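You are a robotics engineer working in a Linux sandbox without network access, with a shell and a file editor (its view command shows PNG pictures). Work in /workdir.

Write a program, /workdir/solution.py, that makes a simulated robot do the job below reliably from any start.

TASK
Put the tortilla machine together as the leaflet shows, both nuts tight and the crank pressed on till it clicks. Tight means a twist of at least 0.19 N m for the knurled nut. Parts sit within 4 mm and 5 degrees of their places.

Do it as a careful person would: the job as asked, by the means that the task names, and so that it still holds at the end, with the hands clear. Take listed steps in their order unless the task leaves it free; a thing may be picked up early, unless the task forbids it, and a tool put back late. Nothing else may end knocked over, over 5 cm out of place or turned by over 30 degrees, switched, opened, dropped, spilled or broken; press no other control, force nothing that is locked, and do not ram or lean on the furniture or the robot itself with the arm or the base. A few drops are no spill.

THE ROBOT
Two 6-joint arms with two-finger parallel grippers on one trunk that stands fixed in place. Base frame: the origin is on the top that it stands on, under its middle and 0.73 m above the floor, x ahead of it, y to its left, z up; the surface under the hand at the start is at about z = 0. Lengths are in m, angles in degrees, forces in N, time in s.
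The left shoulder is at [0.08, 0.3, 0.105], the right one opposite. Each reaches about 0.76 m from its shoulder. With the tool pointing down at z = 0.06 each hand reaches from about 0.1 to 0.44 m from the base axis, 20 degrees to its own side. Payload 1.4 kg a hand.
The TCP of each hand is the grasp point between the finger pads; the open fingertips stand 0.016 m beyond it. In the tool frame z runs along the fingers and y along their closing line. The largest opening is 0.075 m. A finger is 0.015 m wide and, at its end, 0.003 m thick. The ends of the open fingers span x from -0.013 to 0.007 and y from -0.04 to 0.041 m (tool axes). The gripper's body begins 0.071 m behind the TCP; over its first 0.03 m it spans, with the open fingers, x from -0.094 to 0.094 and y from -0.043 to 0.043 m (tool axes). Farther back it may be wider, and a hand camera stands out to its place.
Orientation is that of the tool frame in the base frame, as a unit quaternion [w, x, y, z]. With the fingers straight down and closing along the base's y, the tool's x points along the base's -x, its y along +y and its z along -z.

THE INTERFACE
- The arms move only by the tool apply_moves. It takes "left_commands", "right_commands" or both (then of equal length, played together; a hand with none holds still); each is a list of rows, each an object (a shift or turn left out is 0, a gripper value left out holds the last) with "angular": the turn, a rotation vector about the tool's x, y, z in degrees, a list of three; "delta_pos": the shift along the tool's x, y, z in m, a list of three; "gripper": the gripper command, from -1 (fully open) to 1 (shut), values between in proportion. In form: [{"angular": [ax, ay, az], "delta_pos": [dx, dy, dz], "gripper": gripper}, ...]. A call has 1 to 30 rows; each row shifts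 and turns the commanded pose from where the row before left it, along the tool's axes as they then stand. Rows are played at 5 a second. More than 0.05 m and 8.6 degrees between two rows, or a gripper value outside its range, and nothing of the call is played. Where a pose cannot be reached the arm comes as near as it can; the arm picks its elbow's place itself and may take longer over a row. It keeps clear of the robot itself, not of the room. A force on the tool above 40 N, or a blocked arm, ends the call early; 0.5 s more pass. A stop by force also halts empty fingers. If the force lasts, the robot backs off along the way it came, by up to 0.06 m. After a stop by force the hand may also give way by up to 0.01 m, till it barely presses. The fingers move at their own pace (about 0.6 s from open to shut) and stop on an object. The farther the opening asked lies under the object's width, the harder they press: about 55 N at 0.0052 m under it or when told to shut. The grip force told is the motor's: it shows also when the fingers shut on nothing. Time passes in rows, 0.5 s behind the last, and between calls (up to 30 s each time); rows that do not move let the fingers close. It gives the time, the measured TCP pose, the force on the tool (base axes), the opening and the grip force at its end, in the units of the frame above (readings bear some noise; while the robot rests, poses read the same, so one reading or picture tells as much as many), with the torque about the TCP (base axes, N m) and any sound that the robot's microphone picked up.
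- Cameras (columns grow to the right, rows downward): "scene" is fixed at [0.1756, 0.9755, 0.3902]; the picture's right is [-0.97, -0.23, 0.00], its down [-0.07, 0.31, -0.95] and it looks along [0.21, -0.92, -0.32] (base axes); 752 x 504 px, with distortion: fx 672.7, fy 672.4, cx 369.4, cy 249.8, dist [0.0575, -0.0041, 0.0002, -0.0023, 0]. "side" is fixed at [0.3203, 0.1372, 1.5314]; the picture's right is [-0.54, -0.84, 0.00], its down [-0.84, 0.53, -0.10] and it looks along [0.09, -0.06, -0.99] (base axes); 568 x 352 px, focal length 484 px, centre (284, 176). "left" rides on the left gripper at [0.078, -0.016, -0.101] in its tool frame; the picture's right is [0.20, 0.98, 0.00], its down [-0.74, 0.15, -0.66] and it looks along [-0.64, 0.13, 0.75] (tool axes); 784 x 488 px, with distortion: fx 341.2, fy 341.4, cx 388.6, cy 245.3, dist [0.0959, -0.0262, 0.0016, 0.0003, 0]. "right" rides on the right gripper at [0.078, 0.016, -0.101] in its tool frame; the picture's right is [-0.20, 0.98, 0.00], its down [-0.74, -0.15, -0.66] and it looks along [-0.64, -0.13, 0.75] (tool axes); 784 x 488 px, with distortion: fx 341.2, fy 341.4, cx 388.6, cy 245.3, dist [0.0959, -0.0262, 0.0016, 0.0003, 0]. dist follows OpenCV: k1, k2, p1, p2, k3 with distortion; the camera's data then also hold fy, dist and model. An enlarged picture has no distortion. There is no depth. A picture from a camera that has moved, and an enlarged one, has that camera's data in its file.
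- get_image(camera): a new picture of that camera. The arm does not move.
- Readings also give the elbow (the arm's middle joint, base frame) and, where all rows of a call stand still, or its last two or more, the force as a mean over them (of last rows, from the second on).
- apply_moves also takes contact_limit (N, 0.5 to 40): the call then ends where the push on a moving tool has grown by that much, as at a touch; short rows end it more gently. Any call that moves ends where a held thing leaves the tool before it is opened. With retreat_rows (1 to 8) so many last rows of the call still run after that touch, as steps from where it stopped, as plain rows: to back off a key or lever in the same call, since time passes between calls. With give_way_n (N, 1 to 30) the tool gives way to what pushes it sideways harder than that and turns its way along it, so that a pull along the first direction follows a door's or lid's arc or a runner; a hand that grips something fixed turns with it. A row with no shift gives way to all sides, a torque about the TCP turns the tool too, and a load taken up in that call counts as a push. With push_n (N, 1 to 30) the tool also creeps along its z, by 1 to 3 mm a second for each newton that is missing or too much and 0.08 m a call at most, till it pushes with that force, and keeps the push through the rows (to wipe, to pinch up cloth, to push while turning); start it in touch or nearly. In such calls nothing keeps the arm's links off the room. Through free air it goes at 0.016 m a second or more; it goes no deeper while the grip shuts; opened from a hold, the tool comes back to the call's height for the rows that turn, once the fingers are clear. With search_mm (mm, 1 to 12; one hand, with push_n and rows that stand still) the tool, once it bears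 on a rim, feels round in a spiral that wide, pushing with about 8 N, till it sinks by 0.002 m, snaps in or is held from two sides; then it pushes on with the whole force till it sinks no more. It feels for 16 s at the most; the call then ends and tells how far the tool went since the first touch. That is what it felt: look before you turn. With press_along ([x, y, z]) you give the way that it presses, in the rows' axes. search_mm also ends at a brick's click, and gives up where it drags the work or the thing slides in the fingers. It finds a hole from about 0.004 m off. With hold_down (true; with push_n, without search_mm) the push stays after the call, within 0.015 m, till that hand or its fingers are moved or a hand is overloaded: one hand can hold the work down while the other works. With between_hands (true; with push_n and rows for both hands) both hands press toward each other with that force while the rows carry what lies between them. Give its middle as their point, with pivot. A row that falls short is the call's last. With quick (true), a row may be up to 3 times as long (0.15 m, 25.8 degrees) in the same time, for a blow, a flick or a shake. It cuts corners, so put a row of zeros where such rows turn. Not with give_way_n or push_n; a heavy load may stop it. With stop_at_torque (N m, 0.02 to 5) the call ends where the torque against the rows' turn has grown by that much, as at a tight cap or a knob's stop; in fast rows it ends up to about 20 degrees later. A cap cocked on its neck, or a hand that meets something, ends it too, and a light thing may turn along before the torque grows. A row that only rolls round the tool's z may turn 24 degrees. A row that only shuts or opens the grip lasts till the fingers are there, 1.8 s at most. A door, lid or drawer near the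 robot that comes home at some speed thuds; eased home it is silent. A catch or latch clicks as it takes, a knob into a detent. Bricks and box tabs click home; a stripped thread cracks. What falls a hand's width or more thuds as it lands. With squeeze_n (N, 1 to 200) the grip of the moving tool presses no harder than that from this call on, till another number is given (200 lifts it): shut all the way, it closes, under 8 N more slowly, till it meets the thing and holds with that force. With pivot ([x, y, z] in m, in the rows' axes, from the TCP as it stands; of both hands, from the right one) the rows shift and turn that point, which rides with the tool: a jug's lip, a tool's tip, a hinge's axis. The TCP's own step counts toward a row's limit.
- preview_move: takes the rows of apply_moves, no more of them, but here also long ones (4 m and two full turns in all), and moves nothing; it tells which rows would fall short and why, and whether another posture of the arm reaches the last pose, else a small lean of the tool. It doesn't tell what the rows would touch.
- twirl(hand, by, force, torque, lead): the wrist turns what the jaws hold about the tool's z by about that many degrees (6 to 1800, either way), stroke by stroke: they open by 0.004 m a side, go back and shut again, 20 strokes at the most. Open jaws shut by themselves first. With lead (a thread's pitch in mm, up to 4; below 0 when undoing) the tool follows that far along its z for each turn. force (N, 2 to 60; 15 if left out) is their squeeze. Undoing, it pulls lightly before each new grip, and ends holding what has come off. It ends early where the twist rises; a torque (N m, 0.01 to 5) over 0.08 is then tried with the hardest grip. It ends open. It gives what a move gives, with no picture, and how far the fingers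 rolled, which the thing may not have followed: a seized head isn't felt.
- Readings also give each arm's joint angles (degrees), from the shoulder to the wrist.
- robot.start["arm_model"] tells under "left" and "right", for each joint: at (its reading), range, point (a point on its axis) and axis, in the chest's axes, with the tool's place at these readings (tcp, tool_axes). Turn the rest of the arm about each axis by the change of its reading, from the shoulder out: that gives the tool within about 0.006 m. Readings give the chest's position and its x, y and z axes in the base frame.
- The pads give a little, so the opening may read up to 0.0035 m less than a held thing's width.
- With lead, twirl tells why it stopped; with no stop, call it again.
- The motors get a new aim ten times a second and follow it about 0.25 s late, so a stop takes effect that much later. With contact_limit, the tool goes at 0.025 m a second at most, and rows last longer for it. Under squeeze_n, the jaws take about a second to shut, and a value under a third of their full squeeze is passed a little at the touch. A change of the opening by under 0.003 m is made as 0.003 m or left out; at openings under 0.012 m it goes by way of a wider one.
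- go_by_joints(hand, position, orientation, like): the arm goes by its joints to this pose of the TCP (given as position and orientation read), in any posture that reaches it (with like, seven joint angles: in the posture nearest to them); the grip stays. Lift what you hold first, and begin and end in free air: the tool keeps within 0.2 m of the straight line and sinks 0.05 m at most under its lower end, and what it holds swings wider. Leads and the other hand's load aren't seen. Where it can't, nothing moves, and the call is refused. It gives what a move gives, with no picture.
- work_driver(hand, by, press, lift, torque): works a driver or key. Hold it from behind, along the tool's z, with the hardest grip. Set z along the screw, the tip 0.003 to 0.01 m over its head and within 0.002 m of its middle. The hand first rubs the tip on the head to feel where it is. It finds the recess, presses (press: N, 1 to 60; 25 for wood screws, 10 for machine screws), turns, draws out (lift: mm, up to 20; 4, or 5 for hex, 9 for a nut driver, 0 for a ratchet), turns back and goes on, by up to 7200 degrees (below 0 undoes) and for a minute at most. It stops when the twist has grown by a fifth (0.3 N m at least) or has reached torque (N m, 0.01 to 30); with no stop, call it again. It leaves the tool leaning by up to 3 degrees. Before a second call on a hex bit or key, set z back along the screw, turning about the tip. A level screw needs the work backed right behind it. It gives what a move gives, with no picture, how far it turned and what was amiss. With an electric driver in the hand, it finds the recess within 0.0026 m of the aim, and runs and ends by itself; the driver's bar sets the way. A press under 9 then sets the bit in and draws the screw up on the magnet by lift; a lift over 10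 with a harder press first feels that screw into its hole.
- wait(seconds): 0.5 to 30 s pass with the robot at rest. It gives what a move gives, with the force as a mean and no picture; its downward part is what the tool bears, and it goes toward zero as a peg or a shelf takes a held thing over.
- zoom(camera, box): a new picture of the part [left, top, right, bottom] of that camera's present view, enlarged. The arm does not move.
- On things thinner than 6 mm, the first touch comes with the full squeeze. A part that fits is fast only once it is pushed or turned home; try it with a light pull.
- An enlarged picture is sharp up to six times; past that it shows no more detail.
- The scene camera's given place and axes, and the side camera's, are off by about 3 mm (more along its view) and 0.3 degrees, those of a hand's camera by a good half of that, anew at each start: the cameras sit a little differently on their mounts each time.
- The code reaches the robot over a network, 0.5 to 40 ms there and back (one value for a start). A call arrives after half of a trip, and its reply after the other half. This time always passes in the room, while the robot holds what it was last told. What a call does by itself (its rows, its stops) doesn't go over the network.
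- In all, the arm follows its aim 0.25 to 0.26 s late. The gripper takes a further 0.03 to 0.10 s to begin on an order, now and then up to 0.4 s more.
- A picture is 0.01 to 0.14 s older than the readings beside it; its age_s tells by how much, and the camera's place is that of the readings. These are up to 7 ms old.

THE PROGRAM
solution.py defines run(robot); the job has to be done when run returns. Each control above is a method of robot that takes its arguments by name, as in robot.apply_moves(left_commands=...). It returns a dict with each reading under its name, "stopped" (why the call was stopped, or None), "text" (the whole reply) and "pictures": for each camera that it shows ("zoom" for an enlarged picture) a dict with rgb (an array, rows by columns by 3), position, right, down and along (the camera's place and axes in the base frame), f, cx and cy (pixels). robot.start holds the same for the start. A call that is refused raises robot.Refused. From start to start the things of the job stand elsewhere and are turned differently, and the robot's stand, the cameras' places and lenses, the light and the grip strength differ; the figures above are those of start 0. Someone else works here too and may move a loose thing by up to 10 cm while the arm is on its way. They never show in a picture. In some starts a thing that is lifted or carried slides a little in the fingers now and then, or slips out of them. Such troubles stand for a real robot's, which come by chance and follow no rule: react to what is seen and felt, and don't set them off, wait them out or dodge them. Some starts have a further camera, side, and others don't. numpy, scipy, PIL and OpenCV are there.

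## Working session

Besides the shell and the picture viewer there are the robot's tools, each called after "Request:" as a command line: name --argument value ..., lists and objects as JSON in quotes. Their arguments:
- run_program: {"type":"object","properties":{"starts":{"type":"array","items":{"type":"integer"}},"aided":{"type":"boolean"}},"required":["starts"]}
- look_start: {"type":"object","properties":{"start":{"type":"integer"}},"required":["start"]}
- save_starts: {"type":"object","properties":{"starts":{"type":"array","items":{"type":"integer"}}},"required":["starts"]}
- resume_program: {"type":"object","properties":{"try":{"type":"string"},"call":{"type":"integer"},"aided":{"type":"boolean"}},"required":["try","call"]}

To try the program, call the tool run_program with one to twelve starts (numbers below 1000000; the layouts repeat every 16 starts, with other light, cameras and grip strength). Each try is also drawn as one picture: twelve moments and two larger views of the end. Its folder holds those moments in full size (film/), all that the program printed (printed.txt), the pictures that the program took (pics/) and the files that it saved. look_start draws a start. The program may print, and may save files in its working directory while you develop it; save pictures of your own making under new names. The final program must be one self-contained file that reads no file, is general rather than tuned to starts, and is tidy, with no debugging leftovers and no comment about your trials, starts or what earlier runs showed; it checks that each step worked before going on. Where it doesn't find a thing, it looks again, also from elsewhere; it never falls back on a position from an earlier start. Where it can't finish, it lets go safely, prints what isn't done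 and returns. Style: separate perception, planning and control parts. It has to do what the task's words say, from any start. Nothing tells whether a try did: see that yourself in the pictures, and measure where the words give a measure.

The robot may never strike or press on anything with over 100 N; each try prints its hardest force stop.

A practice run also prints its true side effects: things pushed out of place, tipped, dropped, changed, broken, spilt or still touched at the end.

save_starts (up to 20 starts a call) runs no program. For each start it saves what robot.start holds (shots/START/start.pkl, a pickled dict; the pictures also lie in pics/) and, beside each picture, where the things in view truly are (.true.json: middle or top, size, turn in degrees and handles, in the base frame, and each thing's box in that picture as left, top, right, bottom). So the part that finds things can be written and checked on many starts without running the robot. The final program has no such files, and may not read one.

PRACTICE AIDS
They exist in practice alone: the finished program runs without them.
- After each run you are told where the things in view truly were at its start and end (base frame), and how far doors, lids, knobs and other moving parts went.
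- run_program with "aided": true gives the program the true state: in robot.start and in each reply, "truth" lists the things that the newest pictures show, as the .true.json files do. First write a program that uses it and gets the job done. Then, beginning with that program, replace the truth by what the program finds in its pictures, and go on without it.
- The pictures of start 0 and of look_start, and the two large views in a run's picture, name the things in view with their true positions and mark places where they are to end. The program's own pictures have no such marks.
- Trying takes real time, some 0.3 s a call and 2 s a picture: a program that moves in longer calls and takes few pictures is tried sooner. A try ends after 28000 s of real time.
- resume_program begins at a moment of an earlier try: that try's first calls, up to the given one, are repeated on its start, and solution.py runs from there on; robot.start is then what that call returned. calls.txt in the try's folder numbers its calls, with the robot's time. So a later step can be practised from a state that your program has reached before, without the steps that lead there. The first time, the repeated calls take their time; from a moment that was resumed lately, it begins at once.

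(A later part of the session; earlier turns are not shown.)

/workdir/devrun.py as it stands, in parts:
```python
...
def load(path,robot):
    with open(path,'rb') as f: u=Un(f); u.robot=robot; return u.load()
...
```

```bash
cd /workdir; cat src/i_job.py
```

```text
# =============================================================================
# Control: handling single parts
# =============================================================================

class Lost(Trouble):
    """A part is not where it was believed to be."""

    def __init__(self, thing):
        super().__init__(f"the {thing.kind.name} is not where it was")
        self.thing = thing


class Worker:
    """Looks for parts, takes them and sets them into seats."""

    PARK = np.array([-30, -8, 92, 83, 90, 0.0])
    OUTLOOKS = np.array([[50, -19, 110, 85, 90, 0], [60, -8, 92, 83, 90, 0], [38, 8, 81, 84, 90, 0],
                         [20, -8, 92, 83, 90, 0], [5, 8, 81, 84, 90, 0], [-28, 8, 81, 84, 90, 0],
                         [-25, -19, 110, 85, 90, 0], [-25, -8, 92, 83, 90, 0]], float)
    MOVED, NUDGED, SLID = spread(7, 7, 2, 1, 1, 7), spread(2.5, 2.5, 0.1, 0.05, 0.05, 1), spread(5, 0.5, 5, 2, 8, 2)

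    def __init__(self, robot):
        self.world = World(robot.start)
        self.sight = Sight(self.world, robot.start)
        self.hands = Hands(robot, self.world)
        self.shunned, self.grasp, self.last_seen = set(), None, np.array([0.3, 0.0, 0.0])

    @property
    def frame(self):
        return self.world.all(FRAME)[0]

    # --- moving and looking ---

    def move(self, hand, q, opening=None):
        """Brings a hand to joint angles by a free way."""
        space, widest = Space(self.world, hand, self.world.load(hand)), max(opening or 0, self.world.tools[hand].opening)
        self.hands.travel(hand, space.path(self.hands.wish[hand], q, widest), opening)

    def go(self, hand, q, opening=None):
        """Parks the other hand, and moves this one."""
        if stride(self.hands.wish[other_hand(hand)], self.PARK) > 40 * MM:
            self.move(other_hand(hand), self.PARK)
        self.move(hand, q, opening)

    def look(self, hand, thing=None, slack=None):
        """Takes a picture; tells whether it shows the thing where it is believed to be, or within the slack."""
        view = self.sight.view(hand, self.hands.picture(hand))
        found = self.sight.track_all(hand, view, thing, slack)
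        return found is not None and found.taken

    def shot(self, hand, q):
        self.go(hand, q, 0.0)
        picture = self.hands.picture(hand)
        self.sight.calibrate(hand, picture)
        view = self.sight.view(hand, picture)
        self.sight.track_all(hand, view)
        return Shot(self.sight, hand, view)

    def survey(self):
        """Looks over the whole table and finds the frame and the parts."""
        for hand, tool in self.world.tools.items():
            self.hands.travel(hand, [np.r_[tool.q[0], -2, 88, 82, 90, 0], self.PARK], 0.0)
        self.sight.discover_missing([self.shot(hand, q) for hand in HANDS for q in self.OUTLOOKS])

    # --- taking ---

    def approach(self, thing, seat, grips=None):
        """Brings a hand near a thing and makes sure where it lies; returns the grasp."""
        for _ in range(4):
            grasp = choose_grasp(self.world, thing, seat, grips, self.shunned)
            if grasp is None:
                return None
            tool, planned = self.world.tools[grasp.hand], self.world.between(self.frame, thing)[0]
            self.go(grasp.hand, tool.joints_at(grasp.poses(tool, thing)[2]), grasp.opening)
            if not self.look(grasp.hand, thing, self.MOVED):
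                raise Lost(thing)
            length, angle = gap(planned, self.world.between(self.frame, thing)[0])
            if length < 4 * MM and angle < 6:
                break
        self.hands.glide(grasp.hand, grasp.poses(tool, thing)[1])
        if not self.look(grasp.hand, thing, self.MOVED):
            raise Lost(thing)
        return grasp

    def take(self, thing, grasp):
        """Grips a thing from near by and lifts it."""
        world, hands, hand = self.world, self.hands, grasp.hand
        tool = world.tools[hand]
        hands.settle(hand, grasp.poses(tool, thing)[1], MM, 1)
        hands.glide(hand, grasp.poses(tool, thing)[0], 4 * MM)
        hands.settle(hand, grasp.poses(tool, thing)[0], MM, 1)
        if thing.kind in self.sight.stands:
            world.attach(self.sight.stands[thing.kind], None)
        lifted = grasp.poses(tool, thing)[3]
        excess = hands.set_fingers(hand, 0.0) - grasp.grip.width
        if not -4 * MM < excess < 2 * MM:
            self.let_go(hand, thing, grasp.grip)
            raise Lost(thing)
        off = to_twist(inverse(tool.pose) @ thing.pose @ grasp.grip.place) * [1, 0, 1, 0, 1, 0]
        world.reset(thing, from_twist(off) @ inverse(grasp.grip.place),
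                    grasp.in_part_axes(spread(0.8, 0.3, 0.8, 1.2, 1.2, 1.2)), tool)
        world.loosen(tool, Tool.REST)
        hands.bear(hand, carry(thing.place, thing.kind.shape.centre), -thing.kind.weight * EZ)
        for other in world.things:
            if other.parent is None and other is not self.frame and gap(other.pose, tool.pose)[0] < 0.3:
                world.loosen(other, in_level_axes(other.pose, self.NUDGED))
        hands.glide(hand, lifted, 5 * MM)
        self.check_hold(thing, grasp)

    def check_hold(self, thing, grasp):
        """Looks how the thing now sits in the fingers."""
        self.world.loosen(thing, grasp.in_part_axes(spread(0.3, 0.05, 0.3, 0.2, 0.4, 0.2)))
        if not self.look(grasp.hand, thing, grasp.in_part_axes(self.SLID)):
            raise Lost(thing)

    # --- setting down ---

    def goal(self, thing, seat, grasp, height):
        """The tool's pose at which the thing held is that far from its seat."""
        return seat.pose(self.frame, grasp.variant, height) @ inverse(thing.place)

    def post_lookout(self, hand, thing):
        """Brings the idle hand to where its camera sees a thing from the other side; tells whether it could."""
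        q = choose_lookout(self.world, hand, carry(thing.pose, thing.kind.shape.centre))
        if q is not None:
            self.move(hand, q, 0.0)
        return q is not None

    def line_up(self, thing, seat, grasp, watched):
        """Brings the thing held before its seat, looking and correcting until it is in line."""
        for _ in range(3):
            self.hands.settle(grasp.hand, self.goal(thing, seat, grasp, seat.stops[-1]), 0.8 * MM, 2)
            self.check_hold(thing, grasp)
            if watched:
                self.world.loosen(self.world.tools[grasp.hand], Tool.REST / 2)
                self.look(other_hand(grasp.hand), thing)
            if mismatch(thing.kind, thing.pose, seat.pose(self.frame, grasp.variant, seat.stops[-1])) < seat.play:
                break

    def lower(self, thing, seat, grasp, start, end):
        """Moves the thing held toward its seat; returns the height at which it came to rest."""
        tool, way = self.world.tools[grasp.hand], self.frame.pose[:3, :3] @ seat.way_out
        count = int(np.ceil((start - end) / (5 * MM)))
        for height in np.linspace(start, end, count + 1)[1:]:
            goal = self.goal(thing, seat, grasp, height)
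            self.hands.glide(grasp.hand, goal, 2.5 * MM, pressing=True)
            lag = (tool.pose[:3, 3] - goal[:3, 3]) @ way
            if lag > 2.8 * MM:
                break
        return height + lag

    def wiggle(self, thing, seat, grasp, height):
        """Presses lightly and circles until the thing sinks; tells whether it did."""
        tool, way = self.world.tools[grasp.hand], self.frame.pose[:3, :3] @ unit(seat.way_out)
        first_axis = unit(np.cross(way, [1, 0.3, 0.2]))
        pressed = self.goal(thing, seat, grasp, height - 4 * MM)
        for radius in (1.3 * MM, 2.3 * MM, 3.3 * MM):
            turns = [turn(*angle * way)[:3, :3] for angle in range(0, 361, 36)]
            ring = [pose(radius * axes @ first_axis) @ pressed for axes in turns]
            self.hands.play(grasp.hand, tool.joints_at(np.array(ring + [pressed])), pressing=True)
            if (tool.pose[:3, 3] - pressed[:3, 3]) @ way < 2 * MM:
                return True
        return False

    def insert(self, thing, seat, grasp):
        """Brings the thing held into its seat."""
        tool = self.world.tools[grasp.hand]
        self.go(grasp.hand, tool.joints_at(self.goal(thing, seat, grasp, seat.stops[0])))
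        self.check_hold(thing, grasp)
        watched = False
        for _ in range(4):
            self.line_up(thing, seat, grasp, watched)
            height = self.lower(thing, seat, grasp, seat.stops[-1], grasp.release - MM)
            for _ in range(3):
                if height < grasp.release + seat.play or not self.wiggle(thing, seat, grasp, height):
                    break
                height = self.lower(thing, seat, grasp, height - 2 * MM, grasp.release - MM)
            self.hands.relax(grasp.hand)
            self.check_hold(thing, grasp)
            if mismatch(thing.kind, thing.pose, seat.pose(self.frame, grasp.variant, grasp.release)) < seat.play + 1.5 * MM:
                return
            self.hands.glide(grasp.hand, self.goal(thing, seat, grasp, seat.stops[-1]), 4 * MM)
            watched = watched or self.post_lookout(other_hand(grasp.hand), thing)
        raise Trouble(f"the {seat.name} does not go in")

    def let_go(self, hand, thing, grip):
        """Opens the fingers as far as there is room, and draws the hand back."""
        tool, space = self.world.tools[hand], Space(self.world, hand, without=[thing])
        openings = [grip.width + spare * MM for spare in (11, 8, 6)]
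        opening = next((wide for wide in openings if space.room(tool.q, wide) > 1.5 * MM), grip.width + 4 * MM)
        self.hands.bear(hand)
        self.hands.play(hand, [self.hands.wish[hand]] * 4, opening, pressing=True)
        self.world.loosen(tool, Tool.REST)
        self.withdraw(hand)

    def withdraw(self, hand):
        tool = self.world.tools[hand]
        back = np.array([tool.pose @ shift(z=-step * MM) for step in (6, 12, 18, 25, 32)])
        self.hands.play(hand, tool.joints_at(leaned(tool, back, tool.pose[:3, 3], 12)))

    def bring(self, thing, seat):
        """Takes a thing and leaves it in a seat; tells whether there was a way to do so."""
        grasp = self.approach(thing, seat)
        if grasp is not None:
            self.grasp = grasp
            self.take(thing, grasp)
            self.leave(thing, seat, grasp)
        return grasp is not None

    def leave(self, thing, seat, grasp):
        self.insert(thing, seat, grasp)
        self.world.attach(thing, self.frame)
        self.world.loosen(thing, spread(1, 1, 1 + grasp.release / MM, 1.5, 1.5, 1.5))
        self.let_go(grasp.hand, thing, grasp.grip)
        thing.place = shift(z=-grasp.release * seat.way_out[2]) @ thing.place
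        if not self.look(grasp.hand, thing, spread(2, 2, 3, 3, 3, 3)):
            raise Lost(thing)

    def search(self, near):
        """Looks for what is missing, first from where a point is seen best, then from everywhere."""
        shots, views = [], sorted(((hand, q) for hand in HANDS for q in self.OUTLOOKS),
                                  key=lambda view: blindness(self.world, *view, near * [1, 1, 0]))
        for group, reach in ((views[:3], 0.16), (views[3:7], 0.3), (views[7:], 1.0)):
            for hand, q in sorted(group, key=lambda view: (view[0], view[1][0])):
                if Space(self.world, hand, alone=True).room(q, 0.0) > 10 * MM:
                    shots.append(self.shot(hand, q))
            self.sight.discover_missing(shots, [np.clip([c - reach, c + reach], *ends) for c, ends in zip(near, TABLE)])
            if not self.sight.missing():
                return


def askew(seat):
    """How far the holes for the hopper's pins in a bar lie to the side of where they belong."""
    holes = np.array([[-40, 0, 26.7], [40, 0, 26.7]]) * MM
    return np.abs(carry(seat.lie(), holes) - carry(seat.home, holes))[:, 1].max()


def mismatch(kind, place, wanted):
    """How far the farthest corner of a part is from where it is wanted."""
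    corners = kind.shape.corners
    return np.linalg.norm(carry(nearest_twin(kind, place, wanted), corners) - carry(wanted, corners), axis=1).max()


# =============================================================================
# Control: the leaflet's steps
# =============================================================================

class Job(Worker):
    """Puts the machine together step by step, and tries a step again when it goes wrong."""

    PITCH, SNUG, TIGHT = 1.0 * MM, 0.2, 0.38
    ASKEW, STRAIGHT = spread(0.5, 1, 0.1, 0.2, 0.05, 2), 1.1 * MM

    def __init__(self, robot):
        super().__init__(robot)
        self.seats = leaflet()

    def spare_part(self, seat):
        """The part, not yet built in, that is easiest to bring to a seat."""
        used = [other.part for other in self.seats]
        if all(thing in used for thing in self.world.all(seat.kind)):
            self.search(self.last_seen)
        things = [thing for thing in self.world.all(seat.kind) if thing not in used]
        if not things:
            raise Trouble(f"no {seat.name} is to be seen")
        grasps = [choose_grasp(self.world, thing, seat) for thing in things]
        return min(((np.inf if grasp is None else grasp.cost, thing) for grasp, thing in zip(grasps, things)), key=first)

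    def sits(self, thing, seat):
        """Whether a part has got into its seat, or on from there toward its home."""
        place = inverse(seat.offset()) @ self.world.between(self.frame, thing)[0]
        if thing.kind is CRANK:
            place = nearest_twin(WHITE, place, seat.place)
        start = pose(seat.way_out * seat.early * (seat.way_out[2] < 1)) @ seat.place
        return min(mismatch(thing.kind, place, blend(start, seat.home, share)) for share in np.linspace(0, 1, 30)) < 4.5 * MM

    def fit(self, seat):
        cost, thing = self.spare_part(seat)
        if not self.sits(thing, seat):
            if cost > 9 and seat.kind is not GUARD:
                self.bring(thing, lay_by(self.world, thing))
            if not self.bring(thing, seat):
                raise Trouble(f"the {seat.name} cannot be gripped where it lies")
        if not self.sits(thing, seat):
            raise Trouble(f"the {seat.name} does not sit right")
        seat.part = thing

    def straighten(self, seat):
        """Sets a bar straight on its wall by gripping it where it should lie."""
        bar, hands = seat.part, self.hands
        level = seat.lie() @ inverse(seat.home)
        there = seat.only(seat.home, shift(level[0, 3]) @ seat.home @ inverse(seat.lie()) @ bar.place, EZ)
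        grasp = self.approach(bar, there)
        if grasp is None:
            return
        goal = there.pose(self.frame, grasp.variant) @ grasp.grip.place
        hands.glide(grasp.hand, goal, 4 * MM)
        hands.settle(grasp.hand, goal)
        self.look(grasp.hand, bar)
        hands.settle(grasp.hand, there.pose(self.frame, grasp.variant) @ grasp.grip.place)
        hands.set_fingers(grasp.hand, 0.0)
        self.let_go(grasp.hand, bar, grasp.grip)
        bar.place = there.place @ grasp.variant
        self.world.loosen(bar, self.ASKEW)
        self.look(grasp.hand, bar, 4 * self.ASKEW)

    def screw_down(self, seat, bar_seat, picky):
        """Runs a nut down its stud until it is tight; if picky, it gives up just before when the bar lies askew."""
        nut, hands = seat.part, self.hands
        hand, grip, arc = choose_stroke(self.world, nut)
        tool, opening, twist = self.world.tools[hand], grip.width + 7 * MM, 0.0
        if len(arc) < 6:
            raise Trouble("there is no room to turn the nut")

        def poses(angles, rise):
            return np.array([upright(nut.pose, nut.pose[2, 3] + rise) @ turn(z=angle) @ grip.place for angle in angles])

        def stroke(fingers, *legs):
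            joints = tool.joints_at(np.vstack(legs))
            hands.send(hand, [hands.finger_row(wanted) for wanted in fingers] + hands.rows(hand, joints, quick=True) + [{}],
                       quick=True)
            return hands.reply[hand + "_wrist_torque"][2]

        start = poses(arc[:1], 0)
        self.go(hand, tool.joints_at(leaned(tool, start @ shift(z=-22 * MM), start[0, :3, 3], 12)[0]), opening)
        for count in range(30):
            height = (nut.place - seat.home)[2, 3]
            if count % 3 == 0 or picky and height < 2.2 * MM:
                self.world.loosen(bar_seat.part, self.ASKEW / 4)
                if not self.look(hand, nut, spread(1, 1, 2, 2, 2, 0.1)):
                    raise Lost(nut)
                self.world.loosen(nut, spread(0.05, 0.05, 0.6, 0.1, 0.1, 0.01))
                height = (nut.place - seat.home)[2, 3]
            if picky and height < 2.2 * MM and askew(bar_seat) > self.STRAIGHT:
                self.withdraw(hand)
                return False
            if count == 0:
                hands.glide(hand, poses(arc[:1], 0)[0], 5 * MM)
            done = 0
            while done < len(arc) - 1:
                length = len(arc) if height > 1.4 * MM else 4 if twist > self.SNUG else 8
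                twist = stroke([0.0] * (done == 0), poses(arc[done:done + length + 1][::-2][::-1], -0.6 * MM))
                done += length
                if twist > self.TIGHT and height < 2.5 * MM:
                    hands.relax(hand)
                    self.let_go(hand, nut, grip)
                    return True
            nut.place = shift(z=-min(self.PITCH * np.ptp(arc) / 360, max(height, 0))) @ nut.place
            stroke([opening], poses(arc[-1:], 4 * MM), poses(arc[::-3], 8 * MM), poses(arc[:1], 8 * MM),
                   poses(arc[:1], 4 * MM), poses(arc[:1], 0))
            hands.resume_from_reading(hand, 0.4)
        raise Trouble("the nut does not get tight")

    def tighten(self, seat):
        bar_seat = min((other for other in self.seats if other.kind is BAR), key=lambda other: gap(other.home, seat.home)[0])
        for corrections_left in (2, 1, 0):
            if self.screw_down(seat, bar_seat, picky=corrections_left > 0):
                return
            self.straighten(bar_seat)

    def push(self, seat, point, direction, forces=()):
        """Pushes a part to its home with the shut fingers, and then with each of the forces."""
        thing, hands = seat.part, self.hands
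        home = seat.only(seat.home, pose(seat.home[:3, 3], thing.place[:3, :3]), -direction)
        grasp = self.approach(thing, home, pokes(thing.kind, point, direction))
        if grasp is None:
            raise Trouble(f"there is no room to push the {seat.name}")
        hand, tool, way = grasp.hand, self.world.tools[grasp.hand], self.frame.pose[:3, :3] @ direction
        start = thing.pose @ grasp.grip.place
        length = (home.pose(self.frame, grasp.variant) - thing.pose)[:3, 3] @ way
        hands.settle(hand, pose(-4 * MM * way) @ start, MM, 1)
        for depth in np.linspace(0, length + 3 * MM, 2 + int(length / (5 * MM))):
            hands.glide(hand, pose(depth * way) @ start, 2.5 * MM, pressing=True)
            self.felt(hand, depth, (tool.pose - start)[:3, 3] @ way)
            if depth - (tool.pose - start)[:3, 3] @ way > 4 * MM:
                break
        for force in forces:
            hands.bear(hand, carry(inverse(grasp.grip.place), np.array(point) * MM), -force * way)
            hands.play(hand, [tool.q] * 3, pressing=True, lead=False)
            self.felt(hand, force * MM, (tool.pose - start)[:3, 3] @ way)
        hands.bear(hand)
        hands.relax(hand)
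        thing.place = pose(direction * ((tool.pose - start)[:3, 3] @ way)) @ thing.place
        self.world.loosen(thing, spread(2, 2, 1, 1, 1, 1))
        hands.glide(hand, pose(-5 * MM * way) @ tool.pose, 4 * MM)
        self.withdraw(hand)
        if not self.look(hand, thing, spread(5, 5, 2, 3, 3, 3)):
            raise Lost(thing)

    def felt(self, *a):
        pass

    def step(self, seat):
        if seat.part is None:
            self.fit(seat)
        if seat.kind is NUT:
            self.tighten(seat)
        elif seat.kind is SLIDE:
            self.push(seat, (-61.8, 0, 17), EX)
        elif seat.kind is CRANK:
            self.push(seat, (0, -26, 0), EY, (4, 8, 12, 16, 20, 24, 28))

    def recover(self, trouble):
        """Gets the hands free after something went wrong."""
        for hand, tool in self.world.tools.items():
            thing = self.world.load(hand)
            if thing is None:
                continue
            if self.hands.set_fingers(hand, 0.0) < self.grasp.grip.width - 4 * MM or self.grasp.grip.width < 5 * MM and isinstance(trouble, Lost):
                self.last_seen = thing.pose[:3, 3]
                self.world.forget(thing)
                self.hands.bear(hand)
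            else:
                self.shunned.add((hand, self.grasp.grip))
                spot = lay_by(self.world, thing)
                grasp = choose_put(self.world, thing, spot, self.grasp)
                if grasp is None:
                    raise Trouble(f"there is no place to set the {thing.kind.name} down")
                self.leave(thing, spot, grasp)
        if isinstance(trouble, Lost) and trouble.thing in self.world.things:
            self.last_seen = trouble.thing.pose[:3, 3]
            self.world.forget(trouble.thing)
            for seat in self.seats:
                seat.part = None if seat.part is trouble.thing else seat.part

    def complete(self, seat):
        """Carries out one step; tells whether it got done."""
        trouble = None
        for _ in range(4):
            try:
                if trouble is not None:
                    self.recover(trouble)
                self.step(seat)
                return True
            except Trouble as new_trouble:
                trouble = new_trouble
                print(f"{seat.name}: {trouble}")
        return False
```

```bash
cd /workdir; cat devrun.py solution.py dl.py lg.sh ovs.py
```

```text
"""dev harness: logging, overlays, checkpoints"""
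import os,io,traceback
from devtools import *
import dl
KINDS={('K',n):k for n,k in vars(dl).items() if isinstance(k,Kind)}
class Pk(pickle.Pickler):
    def persistent_id(s,o):
        if isinstance(o,Kind): return [n for n,k in KINDS.items() if k is o][0] if o in KINDS.values() else ('S',o.name)
        if isinstance(o,Proxy): return ('R','')
class Un(pickle.Unpickler):
    def persistent_load(s,p):
        p=tuple(p)
        return s.robot if p[0]=='R' else KINDS[p] if p[0]=='K' else [k for k in STORED.values() if k.name==p[1]][0]
class Proxy:
    def __init__(s,r): s.r=r; s.n=0; s.start=r.start; s.Refused=r.Refused; s.t=0; s.truth=None
    def __getattr__(s,name):
        f=getattr(s.r,name)
        def g(**k):
            s.n+=1; rep=f(**k); s.t=rep.get('t',s.t)
            if name=='apply_moves':
                with open('moves.pkl','ab') as fh: pickle.dump((s.n,k,{a:b for a,b in rep.items() if a not in('pictures','truth')},[t.kind.name for t in CUR['job'].world.things if isinstance(t.parent,Tool)]),fh)
            if rep.get('truth') and name in('get_image',): s.truth=rep['truth']
            if any(w in rep.get('text','').lower() for w in('click','sound','thud','crack','hear')): log('SOUND',[l for l in rep['text'].split('\n') if any(w in l.lower() for w in('click','sound','thud','crack','hear'))])
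            if s.t>CUR.get('limit',1500): raise SystemError('time limit')
            if rep.get('stopped'): log('STOP',name,rep['stopped'])
            for key in rep:
                if key not in SEEN and not key.startswith(('left_','right_','left j','right j')): log('KEY',key,rep[key])
            return rep
        return g
CUR={}; SEEN={'stops so far','taken','t','pictures','text','stopped','truth','chest position','chest axes'}
def log(*a):
    r=CUR.get('r'); line='[%d %.0fs] '%(r.n,r.t) if r else ''
    with open('log.txt','a') as f: print(line+' '.join(map(str,a)),file=f)
def mm(T): t=to_twist(T); return '(%.1f %.1f %.1f|%.1f %.1f %.1f)'%(*t[:3]*1e3,*np.degrees(t[3:]))
def sig(C): d=np.sqrt(np.diag(C)); return 's(%.1f %.1f %.1f|%.1f %.1f %.1f)'%(*d[:3]*1e3,*np.degrees(d[3:]))
def wrap(cls,name,before=None,after=None):
    f=getattr(cls,name)
    def g(s,*a,**k):
        if before: before(s,*a,**k)
        out=f(s,*a,**k)
        if after: after(s,out,*a,**k)
        return out
    setattr(cls,name,g)
def after_track_all(s,out,hand,view,sought=None,slack=None):
    r=CUR['r']
    if r.n!=CUR.get('lastpic'):
        CUR['lastpic']=r.n; os.makedirs('ov',exist_ok=True); cv2.imwrite('ov/%04d.jpg'%r.n,world_overlay(s.world,hand,view),[1,88])
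    if sought is not None:
        w=s.world; fr=w.all(FRAME)[0]
        log(' look',hand[0],sought.kind.name,'merit %.2f'%out.merit,'' if out.taken else 'NOT TAKEN','moved',mm(inverse(CUR['before'])@w.between(fr,sought)[0]),'at',mm(w.between(fr,sought)[0]),sig(w.doubt(fr,sought)),'frame %.2f'%CUR.get('fm',-1))
def before_track_all(s,hand,view,sought=None,slack=None):
    CUR['fm']=-1
    if sought is not None: CUR['before']=s.world.between(s.world.all(FRAME)[0],sought)[0]
def after_track(s,out,hand,view,thing,slack=None,loose=None):
    if thing.kind is FRAME: CUR['fm']=out.merit*(1 if out.taken else -1)
wrap(Sight,'track_all',before_track_all,after_track_all); wrap(Sight,'track',None,after_track)
wrap(Hands,'set_fingers',None,lambda s,out,hand,o,**k:log(' fingers',hand[0],'%.1f -> %.1f'%(o*1e3,out*1e3),'F',s.reply[hand+'_gripper_force']))
def force(s,hand): return np.round(s.hands.reply.get(hand+'_contact_force'),0)
wrap(Worker,'lower',None,lambda s,out,thing,seat,grasp,a,b:log(' lower %.1f->%.1f: %.1f'%(a*1e3,b*1e3,out*1e3),force(s,grasp.hand)))
wrap(Worker,'wiggle',None,lambda s,out,thing,seat,grasp,h:log(' wiggle',out))
def after_approach(s,g,thing,seat,grips=None):
    if g is None: log('approach: no grasp'); return
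    log('approach',seat.name,g.hand,'c%.1f rel%.1f w%.1f'%(g.cost,g.release*1e3,g.grip.width*1e3),mm(g.grip.place))
wrap(Worker,'approach',None,after_approach)
Job.felt=lambda s,hand,d,got:log(' push %.1f got %.1f'%(d*1e3,got*1e3),force(s,hand),np.round(joints_for(hand,s.hands.aim[hand])-s.world.tools[hand].q,1))
wrap(Job,'straighten',lambda s,seat:log('straighten from %.1f'%(askew(seat)*1e3),mm(seat.part.place)),lambda s,out,seat:log('straightened %.1f'%(askew(seat)*1e3),mm(seat.part.place)))
wrap(Worker,'post_lookout',None,lambda s,out,hand,thing:log(' lookout',out,np.round(s.world.tools[hand].q)))
def after_send(s,out,hand,rows,**k):
    if k.get('quick'): log(' stroke',len(rows),s.reply[hand+'_contact_force'],s.reply[hand+'_wrist_torque'],'%.1f'%(s.reply[hand+'_opening']*1e3),'lag',mm(inverse(forward(hand,s.wish[hand]))@forward(hand,s.world.tools[hand].q)))
wrap(Hands,'send',None,after_send)
import builtins
dl.print=lambda *a:(log('PRINT',*a),builtins.print(*a))
def save(job,tag):
    r=CUR['r']; os.makedirs('st',exist_ok=True); rep=job.hands.reply; job.hands.reply={k:v for k,v in rep.items() if k!='pictures'}
    with open('st/%d.pkl'%r.n,'wb') as f: Pk(f).dump(job)
    import resource; log('== checkpoint',tag,'cpu %.0f'%time.process_time(),'mem %.0f'%(resource.getrusage(0).ru_maxrss/1e3))
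def load(path,robot):
    with open(path,'rb') as f: u=Un(f); u.robot=robot; return u.load()
def begin(robot,resume=None):
    r=Proxy(robot); CUR['r']=r
    if resume:
        job=load('/workdir/runs/%s/st/%d.pkl'%resume,r); r.n=resume[1]
        fresh=leaflet()
        for a,b in zip(fresh,job.seats): a.part=b.part
        job.seats=fresh
    else: job=Job(r)
    CUR['job']=job; return job
def survey(job):
    t0=time.time(); job.survey(); s=int(os.getcwd().split('start')[-1].split('_')[0])
    log('survey %.0fs'%(time.time()-t0),compare(job.world,truth_list(s))); save(job,'survey')
def guarded(f):
    def run(robot):
        try: f(robot)
        except Exception: log(traceback.format_exc())
    return run
import sys; sys.path.insert(0,'/workdir')
from devrun import *
@guarded
def run(robot):
    job=begin(robot); survey(job); CUR['limit']=800
    for seat in job.seats:
        if seat.kind in (NUT,GUARD): continue
        ok=job.complete(seat); save(job,seat.name+(' done' if ok else ' FAILED'))
        if seat.kind is BAR and ok: job.straighten(seat); save(job,'straight')
        if not ok and any(job.world.load(h) for h in HANDS): break
"""dev loader: executes the src pieces"""
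import glob,pickle,json,time,sys
for f in sorted(glob.glob('/workdir/src/*.py')): exec(compile(open(f).read(),f,'exec'))
from mont import mont
np.set_printoptions(precision=2,suppress=True,linewidth=190)

import ctypes
def one_thread():
        lib=ctypes.CDLL(p)
        for n in ('scipy_openblas_set_num_threads64_','scipy_openblas_set_num_threads','openblas_set_num_threads','openblas_set_num_threads64_'):
            if hasattr(lib,n): getattr(lib,n)(1)
one_thread()
#!/bin/bash
# lg.sh run from to
grep -v "stops so far\|KEY taken" runs/$1*/log.txt | awk -F'[][ ]' -v a=$2 -v b=$3 '$2>=a && $2<=b' | sed 's/ merit / m/; s/ moved / mv/; s/ frame / f/; s/ s([^)]*)//' | cut -c1-${4:-170}
import sys,cv2,numpy as np,glob
run=glob.glob('runs/%s*'%sys.argv[1])[0]; ims=[]
crop='c' in sys.argv
for n in [a for a in sys.argv[2:] if a.isdigit()]:
    im=cv2.imread('%s/ov/%04d.jpg'%(run,int(n)))
    if crop: im=cv2.resize(im[120:420,160:640],(784,488),interpolation=cv2.INTER_CUBIC)
    cv2.putText(im,n,(5,20),0,0.7,(255,0,255),2); ims.append(im)
while len(ims)%2 and len(ims)>1: ims.append(ims[0]*0)
cv2.imwrite('v/a.jpg',ims[0] if len(ims)==1 else np.vstack([np.hstack(ims[i:i+2]) for i in range(0,len(ims),2)]))
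```

View /workdir/start0/pics/000_scene.png

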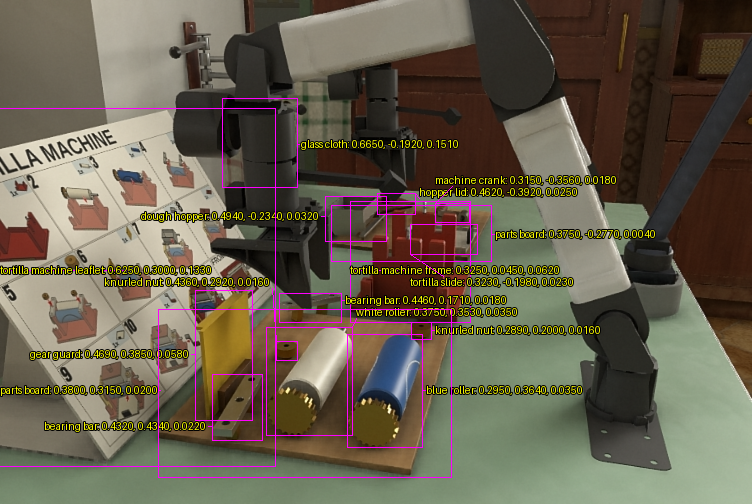

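```bash
cd /workdir; ls runs | tail -8; ls runs/020_start3*; cat runs/020_start3*/printed.txt | tail -20; grep -n "KEY" runs/020_start*/log.txt | grep -v "stops so far\|KEY taken" | cut -c1-220; cat truth.py devtools.py; python - <<'E'
import json
d=json.load(open('/workdir/shots/3/pics/000_scene.true.json'))
print(json.dumps(d)[:3500])
E
```

```text
015_start6
016_start0
017_start0
018_start0
019_start8
020_start3
020_start6
020_start8
calls.txt
film
film.png
log.txt
moves.pkl
ov
pics
printed.txt
solution.py
st
crank: the crank is not where it was
crank: the right hand was stopped (stopped in row 6 (right hand): the force on the tool passed its limit at 104 N (the readings are from after the stop); the commanded pose is now the measured one)
crank: the crank is not where it was
crank: the crank cannot be gripped where it lies
runs/020_start3/log.txt:69:[179 288s] KEY the right forearm leant on something, up to 11 N 
runs/020_start3/log.txt:71:[181 295s] KEY the right forearm leant on something, up to 11 N 
runs/020_start3/log.txt:147:[355 540s] KEY the right forearm leant on something, up to 6 N 
runs/020_start3/log.txt:150:[357 547s] KEY the right forearm leant on something, up to 17 N 
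runs/020_start3/log.txt:151:[361 556s] KEY the right forearm leant on something, up to 11 N 
runs/020_start3/log.txt:153:[363 558s] KEY the right forearm leant on something, up to 18 N 
runs/020_start3/log.txt:156:[365 560s] KEY the right forearm leant on something, up to 22 N 
runs/020_start3/log.txt:158:[365 560s] KEY stopped in row 6 (right hand) the force on the tool passed its limit at 104 N (the readings are from after the stop); the commanded pose is now the measured one
runs/020_start3/log.txt:162:[368 564s] KEY the right forearm leant on something, up to 17 N 
runs/020_start3/log.txt:165:[370 566s] KEY the right forearm leant on something, up to 12 N 
runs/020_start3/log.txt:168:[372 568s] KEY the right forearm leant on something, up to 14 N 
runs/020_start3/log.txt:172:[374 569s] KEY the right forearm leant on something, up to 11 N 
from dl import *
def truth_pose(t):
    """pose of my model from a truth entry (tilt ignored)"""
    n=t['name']; c=np.array(t['centre']); y=t.get('yaw',0)
    tab={'tortilla machine frame':(FRAME,90),'white roller':(WHITE,180),'blue roller':(BLUE,180),'bearing bar':(BAR,90),'gear guard':(GUARD,90),
         'dough hopper':(HOPPER,90),'hopper lid':(LID,90),'tortilla slide':(SLIDE,90),'knurled nut':(NUT,0),'machine crank':(CRANK,0),'parts board':(BOARD,90)}
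    if n not in tab: return None,None
    k,d=tab[n]
    if k is BOARD: c[2]=0.004
    return k,pose(c)@turn(z=y+d)@pose(-k.shape.centre)
from truth import *
def overlay(view,items,rot=True):
    """items: (shape, place in camera, colour)"""
    im=view.rgb[...,::-1].copy(); S=16
    for shape,place,col in items:
        ch=facing_edges(shape,inverse(place)[:3,3]); ch=ch[in_sight(view,shape,place,shape.points[ch],())]
        for p in view.pixels(carry(place,shape.points[ch])):
            cv2.circle(im,(int(p[0]*S),int(p[1]*S)),8,col,-1,cv2.LINE_AA,4)
    return im[::-1,::-1].copy() if rot else im
def world_overlay(world,hand,view):
    back=inverse(world.cameras[hand].pose)
    return overlay(view,[(t.kind.shape,back@t.pose,(0,255,0)) for t in world.things]+[(gripper_shape(world.tools[hand].opening),back@world.tools[hand].pose,(0,255,255))])
def compare(world,tr):
    items=[truth_pose(t) for t in tr]; out=[]
    for k,T in items:
        if k is None: continue
        c=[t for t in world.all(k)]
        if not c: out.append('%s MISSING'%k.name); continue
        d=lambda t:carry(t.pose,k.shape.centre)-carry(T,k.shape.centre)
        t=min(c,key=lambda t:np.linalg.norm(d(t)))
        out.append('%s %s %.0f'%(k.name.split()[-1] if 'roller' not in k.name else k.name[:4],(d(t)*1e3).round().astype(int),gap(nearest_twin(k,T,t.pose),t.pose)[1])+(' !!!' if np.linalg.norm(d(t))>0.015 else ''))
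    return '; '.join(out)
def truth_list(s):
    T={}
    for f in glob.glob(f'/workdir/shots/{s%16}/pics/*.true.json'):
        j=json.load(open(f)); j=j['things'] if isinstance(j,dict) else j
        for t in j:
            if 'centre' in t: T[t['name'],tuple(t['centre'])]=t
    out=list(T.values())
    if s%16==14 and sum(t['name']=='knurled nut' for t in out)<2: out.append({'name':'knurled nut','centre':[0.289,0.1,0.016],'yaw':0})
    return out
def survey_log(s): return pickle.load(open(glob.glob(f'/workdir/runs/01[45]_start{s}/log.pkl')[0],'rb'))
{"time_s": 0.0, "things": [{"name": "tortilla machine frame", "centre": [0.325, 0.095, 0.062], "size": [0.184, 0.15, 0.123], "yaw": -90.0, "tilt": 0, "foot_top_z": [0.0, 0.123], "box": [352, 220, 480, 343]}, {"name": "white roller", "centre": [0.379, 0.415, 0.035], "size": [0.046, 0.046, 0.186], "yaw": -179.0, "tilt": 90, "foot_top_z": [0.012, 0.058], "box": [238, 346, 337, 457]}, {"name": "blue roller", "centre": [0.299, 0.425, 0.035], "size": [0.046, 0.046, 0.164], "yaw": -179.0, "tilt": 90, "foot_top_z": [0.012, 0.058], "box": [320, 355, 408, 471]}, {"name": "bearing bar", "centre": [0.437, 0.335, 0.022], "size": [0.018, 0.1, 0.027], "yaw": 5.0, "tilt": 0, "foot_top_z": [0.008, 0.035], "box": [258, 331, 301, 381]}, {"name": "bearing bar", "centre": [0.447, 0.251, 0.022], "size": [0.018, 0.1, 0.027], "yaw": -89.0, "tilt": 0, "foot_top_z": [0.008, 0.035], "box": [262, 315, 340, 345]}, {"name": "gear guard", "centre": [0.473, 0.449, 0.058], "size": [0.012, 0.106, 0.099], "yaw": 1.0, "tilt": 0, "foot_top_z": [0.008, 0.107], "box": [167, 306, 233, 440]}, {"name": "dough hopper", "centre": [0.446, -0.174, 0.034], "size": [0.148, 0.09, 0.052], "yaw": -87.0, "tilt": 0, "foot_top_z": [0.008, 0.06], "box": [356, 218, 419, 262]},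 {"name": "hopper lid", "centre": [0.472, -0.38, 0.025], "size": [0.104, 0.076, 0.034], "yaw": -22.0, "tilt": 0, "foot_top_z": [0.008, 0.042], "box": [380, 210, 431, 231]}, {"name": "tortilla slide", "centre": [0.319, -0.174, 0.023], "size": [0.121, 0.124, 0.03], "yaw": -87.0, "tilt": 0, "foot_top_z": [0.008, 0.038], "box": [444, 243, 493, 271]}, {"name": "knurled nut", "centre": [0.352, 0.262, 0.016], "size": [0.025, 0.025, 0.015], "yaw": -89.0, "tilt": 0, "foot_top_z": [0.008, 0.023], "box": [359, 338, 378, 355]}, {"name": "knurled nut", "centre": [0.296, 0.261, 0.016], "size": [0.025, 0.025, 0.015], "yaw": -89.0, "tilt": 0, "foot_top_z": [0.008, 0.023], "box": [402, 343, 423, 361]}, {"name": "machine crank", "centre": [0.33, -0.331, 0.018], "size": [0.072, 0.02, 0.066], "yaw": 3.0, "tilt": 90, "foot_top_z": [0.008, 0.028], "box": [447, 223, 481, 242]}, {"name": "parts board", "centre": [0.38, -0.246, 0.004], "size": [0.3, 0.25, 0.008], "yaw": -87.0, "tilt": 0, "foot_top_z": [0.0, 0.008], "box": [349, 226, 502, 278]}, {"name": "parts board", "centre": [0.385, 0.377, 0.02], "size": [0.3, 0.25, 0.039], "yaw": -89.0, "tilt": 0, "foot_top_z": [0.0, 0.039], "box": [126, 330, 445, 504]}, {"name": "tortilla machine leaflet", "centre": [0.625, 0.35, 0.133], "size": [0.42, 0.193, 0.265], "yaw": -90.0, "tilt": 0, "foot_top_z": [0.0, 0.265], "box": [-22, 126, 279, 474]}, {"name": "pot cloth", "centre": [0.656, -0.384, 0.222], "corners": [[0.753, -0.33, 0.175], [0.739, -0.302, 0.134], [0.55, -0.434, 0.314], [0.573, -0.466, 0.193]], "top_z": 0.321, "own_corners": [[0.739, -0.302, 0.134], [0.563, -0.432, 0.12], [0.57, -0.462, 0.143], [0.751, -0.327, 0.127]], "lies_open": 0.14, "box": [276, 76, 375, 171]}]}
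```

View /workdir/runs/020_start3/film.png

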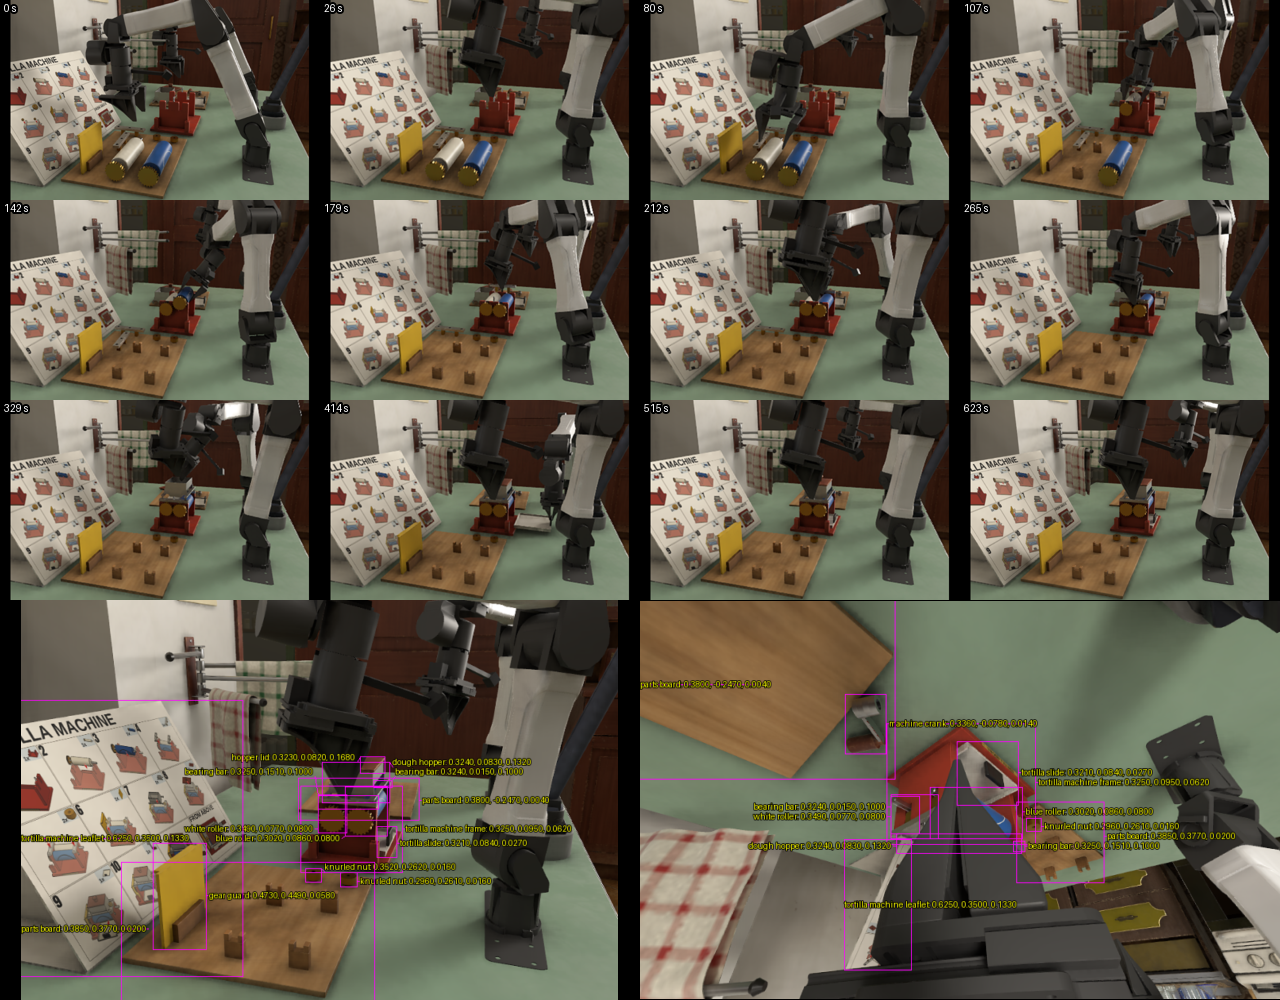

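```bash
cd /workdir; ./lg.sh 020_start3 170 182; ./lg.sh 020_start3 332 400; ls runs/020_start3/film; for s in $(seq 0 15); do python - <<E
import json,glob
seen={}
for f in glob.glob('/workdir/shots/$s/pics/*.true.json'):
    for t in json.load(open(f))['things']:
        if t['name']=='tortilla machine frame': fy=t['centre'][1]
        if not any(w in t['name'] for w in ('tortilla','roller','bar','guard','hopper','nut','crank','board')): seen[t['name']]=t
print($s,fy,{k:(v.get('centre'),v.get('corners')) for k,v in seen.items()})
E
done
```

```text
[170 273s]  look l bearing bar m0.85  mv(2.9 -0.3 0.7|0.5 0.2 0.3) at (-0.0 68.1 86.8|0.5 0.2 0.3) f0.63
[170 273s] straightened 0.8 (-0.0 68.1 86.8|0.5 0.2 0.3)
[170 273s] == checkpoint straight cpu 74 mem 1865
[173 280s]  look r hopper m0.69  mv(0.0 0.0 0.3|-0.1 -0.1 0.0) at (121.5 -259.5 7.8|-0.1 -0.3 3.0) f-0.00
[175 282s]  look r hopper m0.79  mv(0.0 -0.0 0.2|-0.1 -0.1 0.0) at (121.6 -259.5 8.0|-0.2 -0.3 3.0) f-0.00
[175 282s] approach hopper right c1.9 rel0.0 w3.0 (-5.7 -49.5 47.7|0.0 140.0 0.0)
[178 287s]  fingers r 0.0 -> 2.4 F 59.1
[179 288s] KEY the right forearm leant on something, up to 11 N 
[180 288s]  look r hopper m0.79  mv(-1.5 1.4 0.2|0.3 0.1 -0.0) at (97.8 -261.3 13.2|-0.4 4.8 2.7) f-0.00
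[181 295s] KEY the right forearm leant on something, up to 11 N 
[182 295s]  look r hopper m0.76  mv(2.3 -0.1 -3.5|-0.0 -0.5 0.6) at (15.2 0.0 142.3|0.1 -4.4 0.3) f-0.22
[332 507s]  look l slide m0.75  mv(2.8 0.3 1.0|0.4 -0.8 -0.5) at (-3.9 1.1 14.2|0.6 -0.8 0.1) f0.44
[332 507s] == checkpoint slide done cpu 95 mem 1865
[336 519s]  look r crank m0.72  mv(1.0 2.7 0.4|0.1 -0.1 0.3) at (-21.8 -382.7 17.3|0.8 -1.3 3.2) f-0.00
[338 521s]  look r crank m0.71  mv(-0.1 -0.3 -0.6|-0.7 0.3 0.0) at (-21.9 -383.0 16.7|0.1 -1.1 3.2) f-0.00
[338 521s] approach crank right c4.7 rel0.0 w20.0 (52.2 -45.7 10.6|-116.4 -116.4 -20.5)
[341 525s]  fingers r 0.0 -> 19.0 F 58.7
[343 527s]  look r crank m0.74  mv(-0.8 -0.6 -0.8|-3.5 3.8 0.4) at (-22.7 -383.4 43.3|-3.5 2.8 3.6) f-0.00
[345 530s]  look r crank m0.79  mv(-0.3 -2.5 1.7|2.1 -0.6 -0.4) at (24.3 -120.2 82.2|1.8 14.5 -0.9) f0.81
[347 532s]  look r crank m0.80  mv(-0.0 0.0 0.6|0.9 -0.3 -0.0) at (24.6 -105.2 79.3|0.8 14.3 -0.0) f0.75
[351 536s]  lower 17.0->-1.0: 1.2 [-2. -1. -1.]
[353 537s]  look r crank m0.75  mv(-0.8 0.9 -0.6|0.5 -0.1 0.0) at (24.2 -89.3 80.5|0.4 14.8 -0.0) f0.60
[355 540s] KEY the right forearm leant on something, up to 6 N 
[356 540s]  look r crank m0.05 NOT TAKEN mv(0.0 0.0 -0.1|-0.0 0.0 0.0) at (24.2 -89.3 80.5|0.4 14.9 -0.0) f0.67
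[356 540s] PRINT crank: the crank is not where it was
[357 547s] KEY the right forearm leant on something, up to 17 N 
[361 556s] KEY the right forearm leant on something, up to 11 N 
[362 556s]  look r crank m0.78  mv(-3.5 2.6 6.0|0.4 1.2 0.1) at (6.6 -150.5 11.4|-0.3 0.0 71.0) f0.72
[363 558s] KEY the right forearm leant on something, up to 18 N 
[364 558s]  look r crank m0.79  mv(0.6 -0.2 -0.7|-0.1 0.0 -0.0) at (6.9 -150.0 10.7|-0.5 -0.0 71.0) f0.72
[365 560s] STOP apply_moves stopped in row 6 (right hand): the force on the tool passed its limit at 104 N (the readings are from after the stop); the commanded pose is n
[365 560s] KEY the right forearm leant on something, up to 22 N 
[365 560s] KEY stopped in row 6 (right hand) the force on the tool passed its limit at 104 N (the readings are from after the stop); the commanded pose is now the measure
[365 560s] PRINT crank: the right hand was stopped (stopped in row 6 (right hand): the force on the tool passed its limit at 104 N (the readings are from after the stop);
[367 561s]  look r crank m0.81  mv(-14.5 3.7 4.6|0.1 2.3 -1.7) at (-1.4 -162.5 15.3|-1.8 2.0 69.2) f-0.16
[368 564s] KEY the right forearm leant on something, up to 17 N 
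[369 564s]  look r crank m0.77  mv(-4.4 -2.7 -3.9|-0.6 0.7 -0.0) at (-0.4 -167.7 11.6|-2.8 2.3 69.2) f0.71
[370 566s] KEY the right forearm leant on something, up to 12 N 
[371 566s]  look r crank m0.82  mv(0.4 0.1 0.8|0.3 1.1 -0.3) at (-0.4 -167.2 12.3|-3.2 3.4 68.9) f0.63
[372 568s] KEY the right forearm leant on something, up to 14 N 
[373 568s]  look r crank m0.79  mv(0.1 -0.1 0.7|0.0 0.6 0.0) at (-0.2 -167.1 13.0|-3.5 3.9 68.9) f0.63
[373 568s] approach crank right c9.1 rel0.0 w20.0 (52.2 -43.9 10.7|-122.0 -122.0 -10.7)
[374 569s] KEY the right forearm leant on something, up to 11 N 
[378 575s]  fingers r 0.0 -> 18.7 F 59.5
[380 577s]  look r crank m0.80  mv(-0.7 0.2 1.6|0.7 1.9 -0.0) at (-0.7 -168.0 42.4|-3.9 4.3 68.8) f0.48
[382 582s]  look r crank m0.72  mv(0.1 0.2 1.4|0.2 0.7 0.1) at (24.8 -115.2 81.9|0.7 15.5 0.2) f0.66
[386 587s]  look r crank m0.70  mv(0.0 -1.0 -0.6|0.2 0.3 -0.1) at (24.5 -106.9 78.5|0.1 15.3 -0.1) f0.63
[389 592s]  look r crank m0.69  mv(-0.1 -0.1 0.0|0.0 0.1 -0.0) at (24.1 -106.1 78.2|-0.0 15.4 0.2) f0.58
[392 596s]  look r crank m0.70  mv(-0.0 0.0 0.1|0.0 0.1 -0.0) at (24.6 -105.5 79.6|0.0 14.9 0.1) f0.56
[396 600s]  lower 17.0->-1.0: -0.4 [-2. -1. -2.]
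[398 601s]  look r crank m0.71  mv(-0.6 0.1 -0.4|0.0 -0.4 -0.2) at (24.2 -88.4 80.0|-0.2 14.4 0.1) f0.66
00_0s.png
01_26s.png
02_80s.png
03_107s.png
04_142s.png
05_179s.png
06_212s.png
07_265s.png
08_329s.png
09_414s.png
10_515s.png
11_623s.png
0 0.045 {'glass cloth': ([0.665, -0.192, 0.151], [[0.765, -0.255, 0.113], [0.584, -0.11, 0.239], [0.566, -0.131, 0.205], [0.744, -0.273, 0.092]])}
1 0.045 {'glass cloth': ([0.665, -0.192, 0.151], [[0.765, -0.255, 0.113], [0.584, -0.11, 0.239], [0.566, -0.131, 0.205], [0.744, -0.273, 0.092]])}
2 0.145 {'pot cloth': ([0.656, -0.334, 0.222], [[0.753, -0.28, 0.175], [0.739, -0.252, 0.134], [0.55, -0.384, 0.314], [0.573, -0.416, 0.193]]), 'second towel arm': ([0.657, -0.206, 0.28], None)}
3 0.095 {'pot cloth': ([0.656, -0.384, 0.222], [[0.753, -0.33, 0.175], [0.739, -0.302, 0.134], [0.55, -0.434, 0.314], [0.573, -0.466, 0.193]])}
4 -0.005 {'glass cloth': ([0.665, -0.242, 0.151], [[0.765, -0.305, 0.113], [0.584, -0.16, 0.239], [0.566, -0.181, 0.205], [0.744, -0.323, 0.092]])}
5 0.045 {'glass cloth': ([0.665, -0.192, 0.151], [[0.765, -0.255, 0.113], [0.584, -0.11, 0.239], [0.566, -0.131, 0.205], [0.744, -0.273, 0.092]])}
6 -0.055 {'glass cloth': ([0.665, -0.292, 0.151], [[0.765, -0.355, 0.113], [0.584, -0.21, 0.239], [0.566, -0.231, 0.205], [0.744, -0.373, 0.092]])}
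7 0.045 {'glass cloth': ([0.665, -0.192, 0.151], [[0.765, -0.255, 0.113], [0.584, -0.11, 0.239], [0.566, -0.131, 0.205], [0.744, -0.273, 0.092]])}
8 0.045 {'glass cloth': ([0.665, -0.192, 0.151], [[0.765, -0.255, 0.113], [0.584, -0.11, 0.239], [0.566, -0.131, 0.205], [0.744, -0.273, 0.092]])}
9 0.045 {'glass cloth': ([0.665, -0.192, 0.151], [[0.765, -0.255, 0.113], [0.584, -0.11, 0.239], [0.566, -0.131, 0.205], [0.744, -0.273, 0.092]])}
10 0.045 {'glass cloth': ([0.665, -0.192, 0.151], [[0.765, -0.255, 0.113], [0.584, -0.11, 0.239], [0.566, -0.131, 0.205], [0.744, -0.273, 0.092]])}
11 0.145 {'pot cloth': ([0.656, -0.334, 0.222], [[0.753, -0.28, 0.175], [0.739, -0.252, 0.134], [0.55, -0.384, 0.314], [0.573, -0.416, 0.193]])}
12 0.145 {'pot cloth': ([0.656, -0.334, 0.222], [[0.753, -0.28, 0.175], [0.739, -0.252, 0.134], [0.55, -0.384, 0.314], [0.573, -0.416, 0.193]])}
13 0.045 {'glass cloth': ([0.665, -0.192, 0.151], [[0.765, -0.255, 0.113], [0.584, -0.11, 0.239], [0.566, -0.131, 0.205], [0.744, -0.273, 0.092]])}
14 -0.055 {'glass cloth': ([0.665, -0.292, 0.151], [[0.765, -0.355, 0.113], [0.584, -0.21, 0.239], [0.566, -0.231, 0.205], [0.744, -0.373, 0.092]]), 'second towel arm': ([0.657, -0.406, 0.28], None)}
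15 -0.005 {'glass cloth': ([0.665, -0.242, 0.151], [[0.765, -0.305, 0.113], [0.584, -0.16, 0.239], [0.566, -0.181, 0.205], [0.744, -0.323, 0.092]])}
```

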